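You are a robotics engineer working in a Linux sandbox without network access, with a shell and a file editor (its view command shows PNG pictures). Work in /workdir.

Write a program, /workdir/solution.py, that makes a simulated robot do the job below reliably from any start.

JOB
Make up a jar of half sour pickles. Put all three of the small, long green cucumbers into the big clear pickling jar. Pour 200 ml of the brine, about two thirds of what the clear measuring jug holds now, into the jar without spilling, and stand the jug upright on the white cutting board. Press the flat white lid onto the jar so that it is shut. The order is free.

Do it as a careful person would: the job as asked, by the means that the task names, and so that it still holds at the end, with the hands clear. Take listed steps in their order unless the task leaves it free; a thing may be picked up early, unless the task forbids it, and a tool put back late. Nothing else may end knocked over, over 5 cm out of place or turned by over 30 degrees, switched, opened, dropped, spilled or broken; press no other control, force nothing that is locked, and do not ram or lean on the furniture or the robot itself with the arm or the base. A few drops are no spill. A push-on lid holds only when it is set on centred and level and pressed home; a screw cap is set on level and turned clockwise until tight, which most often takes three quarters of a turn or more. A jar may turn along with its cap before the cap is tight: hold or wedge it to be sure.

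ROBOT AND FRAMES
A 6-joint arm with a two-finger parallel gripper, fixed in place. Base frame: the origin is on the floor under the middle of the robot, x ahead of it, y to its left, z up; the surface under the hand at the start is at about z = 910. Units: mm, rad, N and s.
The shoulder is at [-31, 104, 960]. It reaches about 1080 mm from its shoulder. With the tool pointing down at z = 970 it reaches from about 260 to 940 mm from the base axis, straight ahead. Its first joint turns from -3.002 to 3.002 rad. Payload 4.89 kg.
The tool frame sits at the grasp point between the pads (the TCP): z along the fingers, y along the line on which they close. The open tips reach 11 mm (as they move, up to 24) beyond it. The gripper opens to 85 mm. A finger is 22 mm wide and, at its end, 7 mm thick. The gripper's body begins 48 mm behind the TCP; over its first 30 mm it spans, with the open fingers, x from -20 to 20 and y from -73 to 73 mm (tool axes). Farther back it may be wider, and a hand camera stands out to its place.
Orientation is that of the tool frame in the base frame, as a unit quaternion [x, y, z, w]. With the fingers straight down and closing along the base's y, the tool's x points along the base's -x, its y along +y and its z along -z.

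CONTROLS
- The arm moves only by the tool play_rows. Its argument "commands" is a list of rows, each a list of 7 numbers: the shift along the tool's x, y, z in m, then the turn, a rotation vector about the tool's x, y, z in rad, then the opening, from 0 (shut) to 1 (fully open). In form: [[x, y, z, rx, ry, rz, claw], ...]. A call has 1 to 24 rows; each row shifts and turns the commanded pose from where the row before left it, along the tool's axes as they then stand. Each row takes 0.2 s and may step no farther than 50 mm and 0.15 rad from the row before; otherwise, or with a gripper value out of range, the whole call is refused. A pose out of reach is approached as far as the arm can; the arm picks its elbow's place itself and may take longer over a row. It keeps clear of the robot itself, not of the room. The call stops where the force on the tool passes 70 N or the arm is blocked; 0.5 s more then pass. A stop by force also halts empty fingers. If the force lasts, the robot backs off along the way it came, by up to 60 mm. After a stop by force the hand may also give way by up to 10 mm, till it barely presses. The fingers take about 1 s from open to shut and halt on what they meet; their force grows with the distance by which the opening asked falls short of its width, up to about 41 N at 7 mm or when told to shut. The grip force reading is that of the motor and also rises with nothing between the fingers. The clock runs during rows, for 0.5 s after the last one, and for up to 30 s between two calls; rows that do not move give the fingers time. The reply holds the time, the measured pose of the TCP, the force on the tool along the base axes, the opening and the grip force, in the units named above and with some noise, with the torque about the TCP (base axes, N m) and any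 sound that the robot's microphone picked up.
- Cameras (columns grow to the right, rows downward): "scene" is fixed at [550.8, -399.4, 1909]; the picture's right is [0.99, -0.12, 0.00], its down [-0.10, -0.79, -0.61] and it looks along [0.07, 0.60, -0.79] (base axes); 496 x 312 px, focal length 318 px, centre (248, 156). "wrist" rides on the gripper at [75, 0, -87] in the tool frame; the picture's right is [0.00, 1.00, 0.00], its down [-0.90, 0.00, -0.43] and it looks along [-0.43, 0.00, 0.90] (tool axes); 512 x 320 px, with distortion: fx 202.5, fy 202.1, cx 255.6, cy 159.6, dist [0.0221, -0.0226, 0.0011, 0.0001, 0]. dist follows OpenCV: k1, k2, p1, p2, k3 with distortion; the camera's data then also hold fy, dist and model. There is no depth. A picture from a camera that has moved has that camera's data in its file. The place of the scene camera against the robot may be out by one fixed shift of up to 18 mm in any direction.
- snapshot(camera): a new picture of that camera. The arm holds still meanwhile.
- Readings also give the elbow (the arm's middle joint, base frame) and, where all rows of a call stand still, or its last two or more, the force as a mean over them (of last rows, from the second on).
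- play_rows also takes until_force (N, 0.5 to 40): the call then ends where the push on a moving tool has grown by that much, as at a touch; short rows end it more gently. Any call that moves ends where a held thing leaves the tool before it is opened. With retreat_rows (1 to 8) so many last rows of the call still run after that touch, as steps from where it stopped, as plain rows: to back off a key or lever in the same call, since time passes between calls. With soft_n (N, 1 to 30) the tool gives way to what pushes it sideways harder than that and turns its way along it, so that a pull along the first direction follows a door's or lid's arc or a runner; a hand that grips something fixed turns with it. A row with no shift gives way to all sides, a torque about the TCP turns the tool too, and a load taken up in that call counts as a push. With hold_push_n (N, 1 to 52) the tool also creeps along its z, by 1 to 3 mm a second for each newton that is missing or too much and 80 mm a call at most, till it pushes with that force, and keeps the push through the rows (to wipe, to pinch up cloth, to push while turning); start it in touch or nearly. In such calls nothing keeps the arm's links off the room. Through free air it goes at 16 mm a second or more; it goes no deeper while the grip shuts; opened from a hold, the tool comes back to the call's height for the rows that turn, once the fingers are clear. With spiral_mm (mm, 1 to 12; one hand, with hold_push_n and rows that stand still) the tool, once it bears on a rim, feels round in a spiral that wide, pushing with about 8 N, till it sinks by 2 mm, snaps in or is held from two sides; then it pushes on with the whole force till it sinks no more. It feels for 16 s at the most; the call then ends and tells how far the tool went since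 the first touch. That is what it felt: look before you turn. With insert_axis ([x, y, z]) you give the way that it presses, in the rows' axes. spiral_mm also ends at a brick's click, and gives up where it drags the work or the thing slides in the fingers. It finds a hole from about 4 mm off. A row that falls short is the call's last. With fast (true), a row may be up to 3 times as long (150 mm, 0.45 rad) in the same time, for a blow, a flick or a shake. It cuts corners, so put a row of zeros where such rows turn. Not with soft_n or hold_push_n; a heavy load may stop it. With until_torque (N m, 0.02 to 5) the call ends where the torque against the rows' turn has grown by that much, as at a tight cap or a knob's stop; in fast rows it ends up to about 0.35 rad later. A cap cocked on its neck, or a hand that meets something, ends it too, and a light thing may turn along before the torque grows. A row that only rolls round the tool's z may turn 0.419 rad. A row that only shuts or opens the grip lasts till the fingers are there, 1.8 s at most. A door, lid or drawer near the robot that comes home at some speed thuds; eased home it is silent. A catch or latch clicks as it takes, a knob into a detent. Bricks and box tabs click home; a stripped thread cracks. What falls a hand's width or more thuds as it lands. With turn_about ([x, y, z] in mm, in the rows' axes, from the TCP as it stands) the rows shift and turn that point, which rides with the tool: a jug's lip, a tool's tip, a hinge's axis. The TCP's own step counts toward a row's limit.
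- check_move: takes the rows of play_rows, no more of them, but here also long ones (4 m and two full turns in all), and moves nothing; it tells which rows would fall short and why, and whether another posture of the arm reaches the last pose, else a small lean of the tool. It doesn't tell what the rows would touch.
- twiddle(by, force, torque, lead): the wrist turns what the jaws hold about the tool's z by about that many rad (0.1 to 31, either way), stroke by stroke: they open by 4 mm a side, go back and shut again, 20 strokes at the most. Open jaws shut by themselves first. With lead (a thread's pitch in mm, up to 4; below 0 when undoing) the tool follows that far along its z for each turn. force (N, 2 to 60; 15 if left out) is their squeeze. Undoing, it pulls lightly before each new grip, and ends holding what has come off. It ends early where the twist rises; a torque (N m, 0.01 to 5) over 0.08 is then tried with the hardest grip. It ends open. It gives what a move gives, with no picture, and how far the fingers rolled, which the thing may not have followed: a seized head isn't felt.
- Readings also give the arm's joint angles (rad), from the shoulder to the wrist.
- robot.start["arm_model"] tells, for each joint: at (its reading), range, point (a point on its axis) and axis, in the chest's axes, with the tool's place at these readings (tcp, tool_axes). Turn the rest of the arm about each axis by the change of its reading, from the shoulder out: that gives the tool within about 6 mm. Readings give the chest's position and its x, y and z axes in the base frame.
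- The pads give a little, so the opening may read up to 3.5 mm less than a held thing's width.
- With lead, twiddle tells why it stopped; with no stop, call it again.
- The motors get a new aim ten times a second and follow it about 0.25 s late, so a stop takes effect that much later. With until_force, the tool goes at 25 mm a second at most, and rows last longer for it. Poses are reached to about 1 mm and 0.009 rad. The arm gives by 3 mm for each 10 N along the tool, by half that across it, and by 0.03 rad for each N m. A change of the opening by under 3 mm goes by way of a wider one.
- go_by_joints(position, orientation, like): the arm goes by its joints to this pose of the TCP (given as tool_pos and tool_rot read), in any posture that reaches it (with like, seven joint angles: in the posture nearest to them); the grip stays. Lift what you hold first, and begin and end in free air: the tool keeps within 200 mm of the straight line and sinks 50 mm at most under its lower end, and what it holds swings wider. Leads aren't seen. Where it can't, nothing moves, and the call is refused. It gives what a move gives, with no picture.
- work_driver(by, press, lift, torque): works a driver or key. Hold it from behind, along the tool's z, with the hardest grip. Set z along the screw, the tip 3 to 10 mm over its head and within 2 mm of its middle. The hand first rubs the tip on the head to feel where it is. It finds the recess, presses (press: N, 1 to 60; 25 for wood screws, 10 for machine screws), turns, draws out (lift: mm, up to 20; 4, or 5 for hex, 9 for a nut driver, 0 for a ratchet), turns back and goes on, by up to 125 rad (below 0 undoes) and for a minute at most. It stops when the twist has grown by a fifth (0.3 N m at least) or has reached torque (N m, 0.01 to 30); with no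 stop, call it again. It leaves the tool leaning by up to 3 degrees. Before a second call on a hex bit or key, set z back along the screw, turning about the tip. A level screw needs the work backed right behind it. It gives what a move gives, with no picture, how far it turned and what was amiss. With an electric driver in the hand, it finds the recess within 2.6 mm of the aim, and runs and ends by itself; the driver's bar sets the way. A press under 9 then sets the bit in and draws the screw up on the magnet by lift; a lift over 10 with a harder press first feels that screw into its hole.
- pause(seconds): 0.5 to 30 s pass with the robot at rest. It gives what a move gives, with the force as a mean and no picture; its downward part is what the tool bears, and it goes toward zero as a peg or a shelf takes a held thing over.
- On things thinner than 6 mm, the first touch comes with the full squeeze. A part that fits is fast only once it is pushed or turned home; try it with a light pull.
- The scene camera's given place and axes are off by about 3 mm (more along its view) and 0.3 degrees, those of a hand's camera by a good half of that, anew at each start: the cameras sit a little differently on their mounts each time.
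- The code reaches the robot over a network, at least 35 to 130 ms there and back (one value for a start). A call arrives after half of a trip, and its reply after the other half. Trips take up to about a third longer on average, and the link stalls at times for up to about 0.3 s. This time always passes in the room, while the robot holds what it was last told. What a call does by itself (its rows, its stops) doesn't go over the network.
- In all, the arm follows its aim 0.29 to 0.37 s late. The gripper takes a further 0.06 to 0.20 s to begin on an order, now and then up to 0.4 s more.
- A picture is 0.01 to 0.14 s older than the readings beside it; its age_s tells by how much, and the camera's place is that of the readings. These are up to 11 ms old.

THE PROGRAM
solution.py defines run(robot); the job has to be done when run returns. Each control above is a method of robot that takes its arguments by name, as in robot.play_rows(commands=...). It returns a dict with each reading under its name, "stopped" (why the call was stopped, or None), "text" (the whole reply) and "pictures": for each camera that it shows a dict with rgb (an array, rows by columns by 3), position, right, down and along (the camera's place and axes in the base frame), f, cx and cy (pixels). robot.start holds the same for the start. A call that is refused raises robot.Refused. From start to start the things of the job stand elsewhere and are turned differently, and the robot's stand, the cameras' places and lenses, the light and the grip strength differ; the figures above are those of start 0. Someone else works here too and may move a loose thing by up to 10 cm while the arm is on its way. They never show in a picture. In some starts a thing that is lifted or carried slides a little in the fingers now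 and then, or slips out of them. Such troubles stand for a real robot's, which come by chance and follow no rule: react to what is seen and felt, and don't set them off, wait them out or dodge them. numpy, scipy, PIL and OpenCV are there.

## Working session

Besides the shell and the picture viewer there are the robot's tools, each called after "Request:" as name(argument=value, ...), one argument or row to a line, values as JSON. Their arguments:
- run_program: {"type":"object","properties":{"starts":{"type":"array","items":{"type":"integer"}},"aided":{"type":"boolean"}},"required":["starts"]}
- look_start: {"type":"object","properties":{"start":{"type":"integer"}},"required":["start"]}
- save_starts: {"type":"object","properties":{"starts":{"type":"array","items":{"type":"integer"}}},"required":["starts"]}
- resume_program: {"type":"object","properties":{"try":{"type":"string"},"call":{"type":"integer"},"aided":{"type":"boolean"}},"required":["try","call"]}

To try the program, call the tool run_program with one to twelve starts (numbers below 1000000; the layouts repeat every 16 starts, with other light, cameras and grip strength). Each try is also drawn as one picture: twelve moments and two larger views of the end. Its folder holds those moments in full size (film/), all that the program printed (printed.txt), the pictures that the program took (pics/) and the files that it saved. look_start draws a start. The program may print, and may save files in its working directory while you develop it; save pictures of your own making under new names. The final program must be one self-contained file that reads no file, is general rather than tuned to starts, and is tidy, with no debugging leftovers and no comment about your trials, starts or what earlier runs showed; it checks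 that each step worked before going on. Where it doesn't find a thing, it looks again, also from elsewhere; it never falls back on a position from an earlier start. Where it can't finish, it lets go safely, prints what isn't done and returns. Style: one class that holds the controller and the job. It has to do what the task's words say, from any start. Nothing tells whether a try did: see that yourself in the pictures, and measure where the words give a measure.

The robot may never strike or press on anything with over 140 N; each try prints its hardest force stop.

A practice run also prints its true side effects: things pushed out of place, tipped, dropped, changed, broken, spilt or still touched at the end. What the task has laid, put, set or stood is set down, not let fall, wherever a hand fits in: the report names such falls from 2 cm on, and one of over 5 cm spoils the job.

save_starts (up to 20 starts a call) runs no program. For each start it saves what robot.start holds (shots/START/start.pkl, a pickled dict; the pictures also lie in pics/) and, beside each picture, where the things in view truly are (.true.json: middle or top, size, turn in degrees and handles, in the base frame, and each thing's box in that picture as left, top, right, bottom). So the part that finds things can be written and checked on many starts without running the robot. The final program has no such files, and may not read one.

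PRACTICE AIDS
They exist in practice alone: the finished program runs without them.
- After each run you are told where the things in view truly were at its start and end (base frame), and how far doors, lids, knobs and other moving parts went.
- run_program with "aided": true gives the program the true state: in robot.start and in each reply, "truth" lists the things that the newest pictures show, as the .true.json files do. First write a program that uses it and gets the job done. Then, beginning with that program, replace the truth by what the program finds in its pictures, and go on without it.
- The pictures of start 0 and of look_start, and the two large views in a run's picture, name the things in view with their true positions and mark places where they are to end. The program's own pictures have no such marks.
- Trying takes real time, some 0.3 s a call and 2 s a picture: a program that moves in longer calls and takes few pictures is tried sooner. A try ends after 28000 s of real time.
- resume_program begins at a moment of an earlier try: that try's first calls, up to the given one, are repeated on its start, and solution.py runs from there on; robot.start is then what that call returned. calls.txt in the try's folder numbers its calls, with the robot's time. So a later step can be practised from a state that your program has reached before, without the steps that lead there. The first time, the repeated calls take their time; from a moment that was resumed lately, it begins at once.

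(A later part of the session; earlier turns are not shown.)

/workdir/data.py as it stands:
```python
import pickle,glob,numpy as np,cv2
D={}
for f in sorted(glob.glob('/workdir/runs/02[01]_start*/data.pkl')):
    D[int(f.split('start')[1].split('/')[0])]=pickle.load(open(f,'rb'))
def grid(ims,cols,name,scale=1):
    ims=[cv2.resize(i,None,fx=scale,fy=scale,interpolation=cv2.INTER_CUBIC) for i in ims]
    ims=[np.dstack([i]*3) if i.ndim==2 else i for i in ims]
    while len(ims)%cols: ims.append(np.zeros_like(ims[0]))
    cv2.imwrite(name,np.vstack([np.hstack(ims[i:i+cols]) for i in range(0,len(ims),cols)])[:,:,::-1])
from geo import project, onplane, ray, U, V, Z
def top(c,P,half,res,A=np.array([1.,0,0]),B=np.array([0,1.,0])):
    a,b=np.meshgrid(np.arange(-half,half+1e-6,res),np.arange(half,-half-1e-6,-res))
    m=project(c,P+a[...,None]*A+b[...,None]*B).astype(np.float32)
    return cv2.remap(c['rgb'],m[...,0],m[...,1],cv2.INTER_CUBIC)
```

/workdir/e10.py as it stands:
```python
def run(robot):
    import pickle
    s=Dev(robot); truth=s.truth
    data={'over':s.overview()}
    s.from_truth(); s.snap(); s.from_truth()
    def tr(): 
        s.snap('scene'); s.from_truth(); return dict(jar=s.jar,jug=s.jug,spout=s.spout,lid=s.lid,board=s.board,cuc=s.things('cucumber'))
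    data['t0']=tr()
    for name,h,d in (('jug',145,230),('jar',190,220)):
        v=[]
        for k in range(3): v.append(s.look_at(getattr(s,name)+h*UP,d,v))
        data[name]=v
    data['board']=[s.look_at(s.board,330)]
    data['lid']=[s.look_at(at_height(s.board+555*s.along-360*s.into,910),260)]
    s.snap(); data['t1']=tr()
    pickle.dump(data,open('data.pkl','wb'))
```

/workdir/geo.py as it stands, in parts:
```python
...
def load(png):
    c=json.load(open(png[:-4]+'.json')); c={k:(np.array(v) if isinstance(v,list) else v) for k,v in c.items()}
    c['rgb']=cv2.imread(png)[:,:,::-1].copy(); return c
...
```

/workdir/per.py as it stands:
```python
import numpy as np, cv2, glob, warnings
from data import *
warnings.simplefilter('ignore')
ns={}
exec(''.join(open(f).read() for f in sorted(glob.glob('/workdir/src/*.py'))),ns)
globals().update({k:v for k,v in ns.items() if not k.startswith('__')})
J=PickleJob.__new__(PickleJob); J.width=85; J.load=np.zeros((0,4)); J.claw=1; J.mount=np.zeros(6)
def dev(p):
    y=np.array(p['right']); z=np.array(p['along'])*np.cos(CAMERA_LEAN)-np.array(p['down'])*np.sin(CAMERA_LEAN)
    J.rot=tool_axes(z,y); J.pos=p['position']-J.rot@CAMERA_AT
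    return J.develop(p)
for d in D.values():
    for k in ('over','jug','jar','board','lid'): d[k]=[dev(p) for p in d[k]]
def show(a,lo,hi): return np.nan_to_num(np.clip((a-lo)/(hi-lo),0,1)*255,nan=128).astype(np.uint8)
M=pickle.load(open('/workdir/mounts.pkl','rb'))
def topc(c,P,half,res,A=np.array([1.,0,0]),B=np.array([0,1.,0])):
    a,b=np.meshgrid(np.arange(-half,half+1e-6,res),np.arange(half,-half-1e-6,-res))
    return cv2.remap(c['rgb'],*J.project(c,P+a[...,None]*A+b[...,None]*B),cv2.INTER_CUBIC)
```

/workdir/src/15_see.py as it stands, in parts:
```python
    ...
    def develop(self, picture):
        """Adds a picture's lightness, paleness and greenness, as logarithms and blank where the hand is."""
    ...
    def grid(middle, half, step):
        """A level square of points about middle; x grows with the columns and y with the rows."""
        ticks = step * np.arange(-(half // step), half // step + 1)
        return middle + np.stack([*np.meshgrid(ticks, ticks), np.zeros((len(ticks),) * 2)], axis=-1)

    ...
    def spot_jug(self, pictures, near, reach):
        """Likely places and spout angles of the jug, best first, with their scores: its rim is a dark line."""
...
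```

View /workdir/runs/022_start0/film.png

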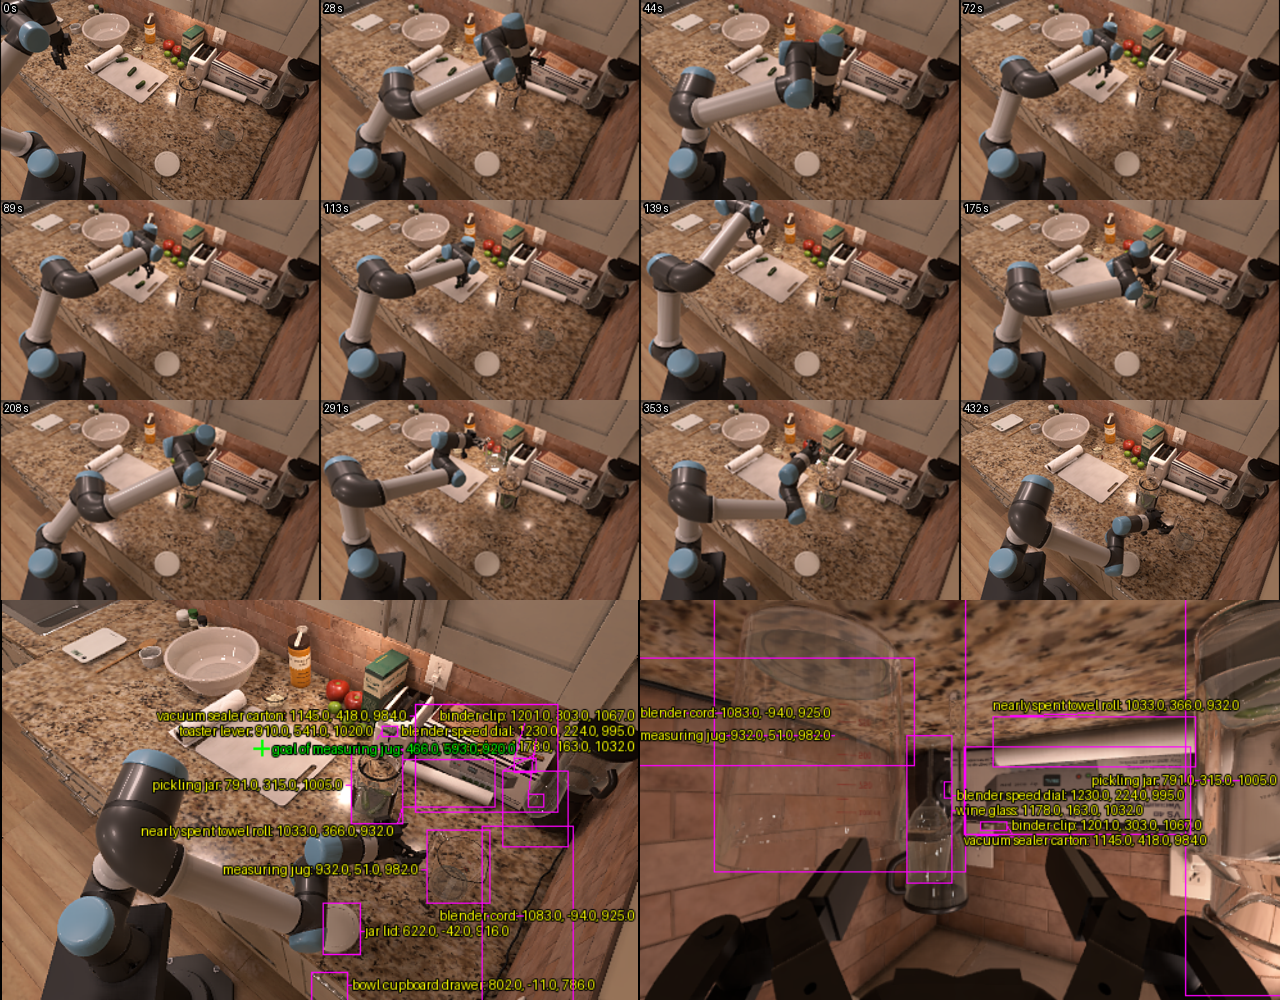

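```bash
cd /workdir && sed -n 25,75p runs/022_start0/calls.txt | cut -c1-200; grep -n "set_width\|asked\|def squeeze" -r e[3-9].py e10.py xlib.py old/src_a/* 2>/dev/null | cut -c1-200 | head -30; python3 - <<'E'
import json,glob,numpy as np
U=np.array([.7071,-.7071,0]);V=np.array([.7071,.7071,0])
seen={}
for f in glob.glob('shots/0/pics/*.true.json'):
    d=json.load(open(f))
    for t in (d if isinstance(d,list) else d.get('things',d)):
        seen[t['name']]=t
for n,t in seen.items(): print(n,{k:v for k,v in t.items() if k not in('name','box')})
E
```

```text
25 44.2 s snapshot
26 54.7 s play_rows
27 55.9 s pause
28 55.9 s snapshot
29 58.7 s play_rows
30 59.8 s pause
31 59.9 s snapshot
32 60.9 s play_rows
33 64.4 s play_rows
34 65.5 s pause
35 65.6 s snapshot
36 67.4 s play_rows
37 71.9 s play_rows
38 73.0 s pause
39 73.1 s snapshot
40 74.0 s play_rows
41 76.2 s play_rows
42 77.5 s play_rows
43 79.0 s play_rows
44 80.4 s play_rows
45 81.2 s play_rows
46 83.3 s pause
47 84.5 s play_rows
48 88.0 s play_rows
49 89.4 s play_rows
50 94.0 s play_rows
51 95.1 s pause
52 95.2 s snapshot
53 96.8 s play_rows
54 101.3 s play_rows
55 102.5 s pause
56 102.5 s snapshot
57 103.6 s play_rows
58 104.5 s play_rows
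59 106.7 s play_rows
60 108.0 s play_rows
61 109.4 s play_rows
62 111.5 s play_rows
63 112.5 s play_rows
64 113.3 s play_rows
65 114.4 s play_rows
66 116.0 s play_rows
67 119.5 s play_rows
68 120.6 s pause
69 120.7 s snapshot
70 121.7 s play_rows
71 122.5 s play_rows
72 123.4 s play_rows
73 127.5 s play_rows
74 128.7 s play_rows
75 130.3 s pause
e3.py:12:        s.set_width(55); s.travel(P+120*UP,R); s.show('above'); s.snap()
e3.py:13:        s.move(P+30*UP,R,exact=True); s.move(P,R,stride=10); s.show('at %s'%P.round(1)); s.set_width(0); s.show('shut'); s.snap()
e3.py:27:        s.move(s.pos+8*UP); s.set_width(s.width+8); s.show('open'); s.weigh(1); s.show(); s.move(P2+70*UP); s.snap()
e4.py:7:    s.set_width(55); s.travel(P+60*UP,R,exact=True); s.move(P,R,stride=10)
e4.py:9:        s.set_width(w); s.show('w %s'%w)
e4.py:10:    s.set_width(50); s.move(P+100*UP)
e4.py:19:    s.set_width(30); s.travel(P-90*z,R,exact=True); s.snap(); s.move(P-35*z,R,exact=True); s.snap()
e4.py:21:    s.set_width(0); s.show('shut'); s.snap(); print(s.things('jug'))
e5.py:7:    s.set_width(28); s.travel(P-90*z,R,exact=True); s.snap(); s.move(P-35*z,R,exact=True); s.snap()
e5.py:9:    s.set_width(0); s.show('shut'); s.snap()
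e6.py:5:    s.set_width(0)
e6.py:8:    s.set_width(70); s.move(s.lid+80*V+60*UP,R,exact=True); s.snap(); s.move(s.lid+80*V+19*UP,R,exact=True); s.show('behind')
e6.py:17:    s.set_width(36); s.travel(P-60*d,R,exact=True); s.snap(); s.move(P,R,stride=8,exact=True); s.show('at'); s.snap(); s.set_width(0); s.show('shut'); s.snap()
e7.py:19:    s.set_width(18); s.show('open'); s.snap(); print(lidt())
e7.py:21:    s.move(s.pos-40*heading(az)); s.set_width(0); s.snap()
old/src_a/10_motion.py:163:    def set_width(self, width):
pickling cucumber {'centre': [526.0, 477.0, 934.0], 'size': [80.0, 32.0, 30.0], 'yaw': 40.0, 'tilt': 7, 'foot_top_z': [917.0, 952.0]}
pickling jar {'centre': [791.0, 315.0, 1005.0], 'size': [125.0, 125.0, 190.0], 'yaw': 65.0, 'tilt': 0, 'foot_top_z': [910.0, 1100.0]}
measuring jug {'centre': [929.0, 50.0, 982.0], 'size': [173.0, 120.0, 145.0], 'yaw': 109.0, 'tilt': 0, 'foot_top_z': [910.0, 1055.0], 'handles': [[903.0, 126.0, 990.0]]}
cutting board {'top': [466.0, 593.0, 920.0], 'size': [340.0, 260.0], 'yaw': -45.0}
```

```bash
cd /workdir && grep -h "^w \| w [0-9]" runs/00*_start*/printed.txt | cut -c1-170 | head -20; python3 - <<'E'
import pickle,numpy as np
U=np.array([.7071,-.7071,0]);V=np.array([.7071,.7071,0]); B=np.array([479.5,578.3,0])
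P=pickle.load(open('runs/022_start0/pics.pkl','rb'))
seen={}
for p in P:
    for t in p[5]: seen[t['name']]=t
for n,t in seen.items():
    c=np.array(t.get('centre',t.get('top')))
    print(n,round((c-B)@U),round((c-B)@V),t.get('size'),t.get('yaw'),t.get('foot_top_z'))
E
```

```text
 t 3.3 p [627.0, -39.3, 1214.4] F [0.9, 0.4, 0.5] T [-0.03, -0.06, -0.03] w 85.2 0.0 q [-0.309, 0.162, 0.0, 1.211, 1.37, 1.567, -1.091] stop None
 t 4.1 p [626.8, -39.5, 1214.3] F [1.0, 0.5, 0.3] T [-0.04, -0.04, -0.03] w 85.2 0.0 q [-0.307, 0.157, 0.0, 1.218, 1.379, 1.571, -1.093] stop None
 t 6.5 p [624.5, -41.2, 1065.6] F [-0.1, 0.1, -0.8] T [0.03, -0.02, 0.03] w 85.2 0.1 q [-0.312, 0.155, 0.0, 1.6, 1.752, 1.571, -1.096] stop None
 t 7.8 p [624.9, -39.8, 964.2] F [-0.5, -0.9, 0.8] T [0.0, -0.01, 0.01] w 85.2 0.1 q [-0.311, 0.227, 0.0, 1.787, 2.014, 1.569, -1.094] stop None
 t 13.0 p [770.3, 271.5, 1216.3] F [-0.1, 0.0, 0.3] T [0.01, -0.03, 0.0] w 85.2 0.0 q [0.188, 0.901, 0.0, 0.03, 0.934, 1.571, -0.597] stop None
 t 14.2 p [720.9, 242.9, 1206.5] F [-0.6, -0.2, -0.3] T [0.01, 0.02, 0.02] w 85.2 0.1 q [0.161, 0.543, 0.0, 0.703, 1.248, 1.569, -0.625] stop None
 t 15.5 p [687.1, 210.9, 1125.7] F [0.3, 0.4, -0.7] T [-0.01, 0.04, 0.0] w 85.2 0.1 q [0.12, 0.375, 0.0, 1.166, 1.541, 1.569, -0.665] stop None
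 t 18.8 p [812.4, -43.6, 1224.1] F [-0.2, -0.3, -0.2] T [0.01, 0.05, -0.02] w 85.2 0.0 q [-0.237, 0.883, 0.0, 0.042, 0.925, 1.569, -1.021] stop None
 t 20.6 p [825.2, -33.2, 1211.3] F [-0.1, -0.5, -0.5] T [-0.03, -0.02, 0.01] w 85.2 0.0 q [-0.22, 0.902, 0.0, 0.044, 0.956, 1.569, -1.005] stop None
 t 22.1 p [844.8, -35.9, 1103.1] F [-0.3, 0.2, -0.2] T [-0.05, 0.01, 0.01] w 85.2 0.0 q [-0.215, 0.749, 0.0, 0.634, 1.382, 1.578, -1.0] stop None
 t 3.0 p [550.6, -0.3, 1250.0] F [0.1, 0.6, 0.0] T [0.0, 0.0, 0.03] w 85.4 0.1 q [-0.278, -0.01, 0.0, 1.304, 1.292, 1.569, 2.08] stop None
90 60 t 5.1 p [767.4, 105.7, 1116.5] F [0.6, 0.6, -0.4] T [-0.01, 0.03, -0.01] w 85.4 0.0 q [-0.298, 0.274, 0.0, 1.745, 2.618, 0.764, 2.318] stop None
90 35 t 6.7 p [762.6, 102.5, 1039.7] F [0.3, 0.2, 0.5] T [-0.01, 0.01, 0.01] w 85.4 0.0 q [-0.375, 0.632, 0.0, 1.878, 3.688, 0.438, 2.791] stop None
90 22 t 7.9 p [765.7, 102.6, 1010.5] F [-0.5, 0.2, 1.0] T [0.03, 0.01, -0.03] w 85.4 0.2 q [-0.379, 0.815, 0.0, 1.773, 4.082, 0.403, 3.053] stop None
120 25 t 9.5 p [788.4, 84.0, 1009.2] F [2.2, 3.1, -0.4] T [-0.04, 0.03, 0.03] w 85.4 0.1 q [-0.419, 0.925, 0.0, 1.529, 3.896, 0.129, 3.012] stop stopped in row 4: the arm
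120 45 t 11.5 p [811.9, 76.3, 1053.6] F [0.2, 0.3, -0.8] T [0.01, 0.01, -0.01] w 85.4 0.0 q [-0.396, 0.59, 0.0, 1.356, 1.585, 0.363, 1.185] stop None
70 45 t 13.8 p [742.6, 131.9, 1055.4] F [-0.4, -0.1, 0.1] T [-0.01, 0.0, 0.01] w 85.4 0.0 q [-0.209, 0.41, 0.0, 2.047, 3.606, 0.969, 2.89] stop None
70 75 t 15.4 p [784.5, 151.0, 1129.0] F [0.1, 0.1, -0.9] T [-0.01, -0.02, 0.04] w 85.4 0.0 q [-0.084, 0.281, 0.0, 1.588, 2.508, 1.244, 2.726] stop None
90 70 t 18.9 p [701.0, 335.8, 1195.1] F [-0.2, 0.4, 0.2] T [0.0, -0.02, 0.03] w 85.4 0.1 q [0.15, 0.195, 0.0, 1.569, 2.454, 1.134, 2.669] stop None
90 40 t 20.5 p [676.7, 311.0, 1118.2] F [-0.9, 0.0, -0.5] T [-0.01, -0.02, -0.02] w 85.4 0.2 q [0.024, 0.339, 0.0, 2.009, 3.567, 0.84, 2.902] stop None
pickling cucumber 408 71 [80.0, 32.0, 30.0] -37.0 [915.0, 950.0]
pickling jar 406 34 [125.0, 125.0, 190.0] 65.0 [910.0, 1100.0]
measuring jug 513 -136 [173.0, 120.0, 145.0] 107.0 [1162.0, 1339.0]
cutting board -20 1 [340.0, 260.0] -45.0 None
jar lid 539 -338 [125.0, 125.0, 12.0] -45.0 [910.0, 922.0]
cancel button 336 209 None None None
toaster lever 331 278 None None None
browning dial 335 204 None None None
toaster 328 319 [120.0, 210.0, 160.0] -41.0 [910.0, 1070.0]
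box flap 205 377 None None None
lime 202 270 [53.0, 46.0, 46.0] -35.0 [909.0, 957.0]
nearly spent towel roll 541 241 [279.0, 43.0, 43.0] -37.0 [910.0, 953.0]
wine glass 788 200 [81.0, 79.0, 245.0] -45.0 [910.0, 1155.0]
binder clip 705 316 [32.0, 53.0, 17.0] 35.0 [1059.0, 1076.0]
market flyer 537 372 None None None
seed catalog 515 373 [200.0, 112.0, 6.0] -48.0 [1059.0, 1065.0]
garden flyer 520 376 None None None
blender plug 904 -338 [23.0, 22.0, 17.0] -135.0 [1049.0, 1071.0]
blender cord 902 -49 None None None
bowl cupboard drawer 645 -189 None None None
blender speed dial 781 280 None None None
blender jug 850 291 [190.0, 136.0, 175.0] -105.0 [1060.0, 1235.0]
blender lid 838 313 [148.0, 144.0, 39.0] -105.0 [1223.0, 1262.0]
clothes peg 709 355 [72.0, 12.0, 10.0] -33.0 [1059.0, 1069.0]
paper towel roll -249 -8 [279.0, 69.0, 69.0] -138.0 [911.0, 979.0]
dried chili pepper -81 183 [49.0, 17.0, 6.0] -93.0 [906.0, 918.0]
small glass bowl -146 212 [96.0, 94.0, 47.0] -45.0 [910.0, 957.0]
paper towel -275 -35 None None None
salt lid -154 366 [81.0, 81.0, 20.0] 136.0 [1076.0, 1096.0]
measuring spoon -162 382 [133.0, 39.0, 21.0] -107.0 [1081.0, 1102.0]
salt canister -154 366 [79.0, 79.0, 183.0] 136.0 [910.0, 1093.0]
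tomato 18 376 None None None
plastic mixing bowl -430 185 [353.0, 353.0, 120.0] -45.0 [910.0, 1030.0]
toaster plug 351 437 [23.0, 22.0, 17.0] -45.0 [1106.0, 1128.0]
```

```bash
cd /workdir && cat runs/007_start0/printed.txt 2>/dev/null | cut -c1-170 | head -12; grep -l "^w 3" runs/*/printed.txt | head -3; grep -h "^w [0-9]" runs/*/printed.txt | cut -c1-140 | head; python3 - <<'E'
import pickle,numpy as np,glob,json,collections
U=np.array([.7071,-.7071,0]);V=np.array([.7071,.7071,0])
R=collections.defaultdict(list)
for k in range(16):
    things=[]
    for f in glob.glob(f'shots/{k}/pics/*.true.json'):
        d=json.load(open(f)); things+=(d if isinstance(d,list) else d.get('things',d))
    B=[np.array(t['top']) for t in things if t['name']=='cutting board'][0]+20*U
    for t in things:
        c=np.array(t.get('centre',t.get('top'))); R[t['name']].append((round((c-B)@U),round((c-B)@V),k))
for n,v in R.items():
    v=np.array(v); print(n,len(v),v[:,:2].min(0),v[:,:2].max(0))
E
python3 -c "
from data import *
print(D[16].keys(), D[16]['t0'].keys())"
```

```text
runs/009_start9/printed.txt
w 36 t 12.8 p [356.7, 655.3, 945.9] F [-0.5, -0.2, 0.5] T [0.01, 0.0, 0.05] w 36.4 0.1 q [0.96, 0.59, 1.31, 1.9, 1.57, -1.66] ['mean force: 
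w 32.5 t 14.4 p [356.7, 655.3, 945.9] F [0.5, 0.2, -0.6] T [-0.02, 0.01, 0.01] w 32.3 0.1 q [0.96, 0.59, 1.31, 1.9, 1.57, -1.66] ['mean forc
w 29 t 16.0 p [356.7, 655.3, 945.9] F [0.5, -0.5, -0.1] T [0.01, 0.01, -0.01] w 29.3 0.1 q [0.96, 0.59, 1.31, 1.9, 1.57, -1.66] ['mean force
w 25.5 t 17.6 p [356.7, 655.3, 946.0] F [0.1, -0.2, -0.8] T [0.02, 0.0, 0.01] w 27.7 6.2 q [0.96, 0.59, 1.31, 1.9, 1.57, -1.66] ['mean force
w 24.5 t 18.7 p [356.7, 655.3, 946.0] F [0.5, -1.0, 0.3] T [0.0, -0.02, -0.02] w 27.2 9.2 q [0.96, 0.59, 1.31, 1.9, 1.57, -1.66] ['mean forc
w 23.5 t 20.3 p [356.7, 655.3, 946.0] F [-0.9, 0.2, 0.5] T [0.02, -0.02, 0.0] w 27.2 13.2 q [0.96, 0.59, 1.31, 1.9, 1.57, -1.66] ['mean forc
w 25 t 21.9 p [356.7, 655.3, 946.0] F [-0.2, -0.2, -0.4] T [0.0, 0.01, 0.01] w 27.2 8.9 q [0.96, 0.59, 1.31, 1.9, 1.57, -1.66] ['mean force:
w 26 t 23.4 p [356.7, 655.3, 946.0] F [0.8, -0.5, -0.6] T [0.01, -0.02, -0.03] w 27.7 5.0 q [0.96, 0.59, 1.31, 1.9, 1.57, -1.66] ['mean forc
pickling cucumber 96 [-155 -126] [142 120]
pickling jar 32 [ 300 -162] [406  58]
measuring jug 32 [ 331 -156] [733  88]
cutting board 32 [-20   0] [-20   0]
dict_keys(['over', 't0', 'jug', 'jar', 'board', 'lid', 't1']) dict_keys(['jar', 'jug', 'spout', 'lid', 'board', 'cuc'])
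```

```bash
cd /workdir && cat > lp.py <<'E'
from per import *
def load(run):
    out=[]
    for p,pos,rot,w,mount,truth,step in pickle.load(open(f'/workdir/runs/{run}/pics.pkl','rb')):
        J.width=w; d=J.develop(p); d.update(pos=pos,rot=rot,w=w,mount=mount,truth={t['name']:t for t in truth},step=step); out.append(d)
    return out
def use(p): J.pos,J.rot,J.width,J.mount=p['pos'],p['rot'],p['w'],p['mount']; return p
if __name__=='__main__':
    import sys
    P=load(sys.argv[1]); grid([P[int(k)]['rgb'] for k in sys.argv[2:]],2,'v/s.png',1.25)
E
python3 lp.py 022_start0 14 17 20 21 22 23; python3 - <<'E'
from lp import *
P=load('022_start0'); p=use(P[22]); print(p['position'], J.spot_jug([p],np.array([934,36,910.]),120)[:2])
E
```

```text
[ 723.6   62.7 1020.8] [(0.13761588147964576, array([982.12002655,  95.42039068, 910.        ]), np.float64(1.1958939295444235)), (0.12244848551274791, array([947.01489847,  83.54313095, 910.        ]), np.float64(1.2113324368927296))]
```

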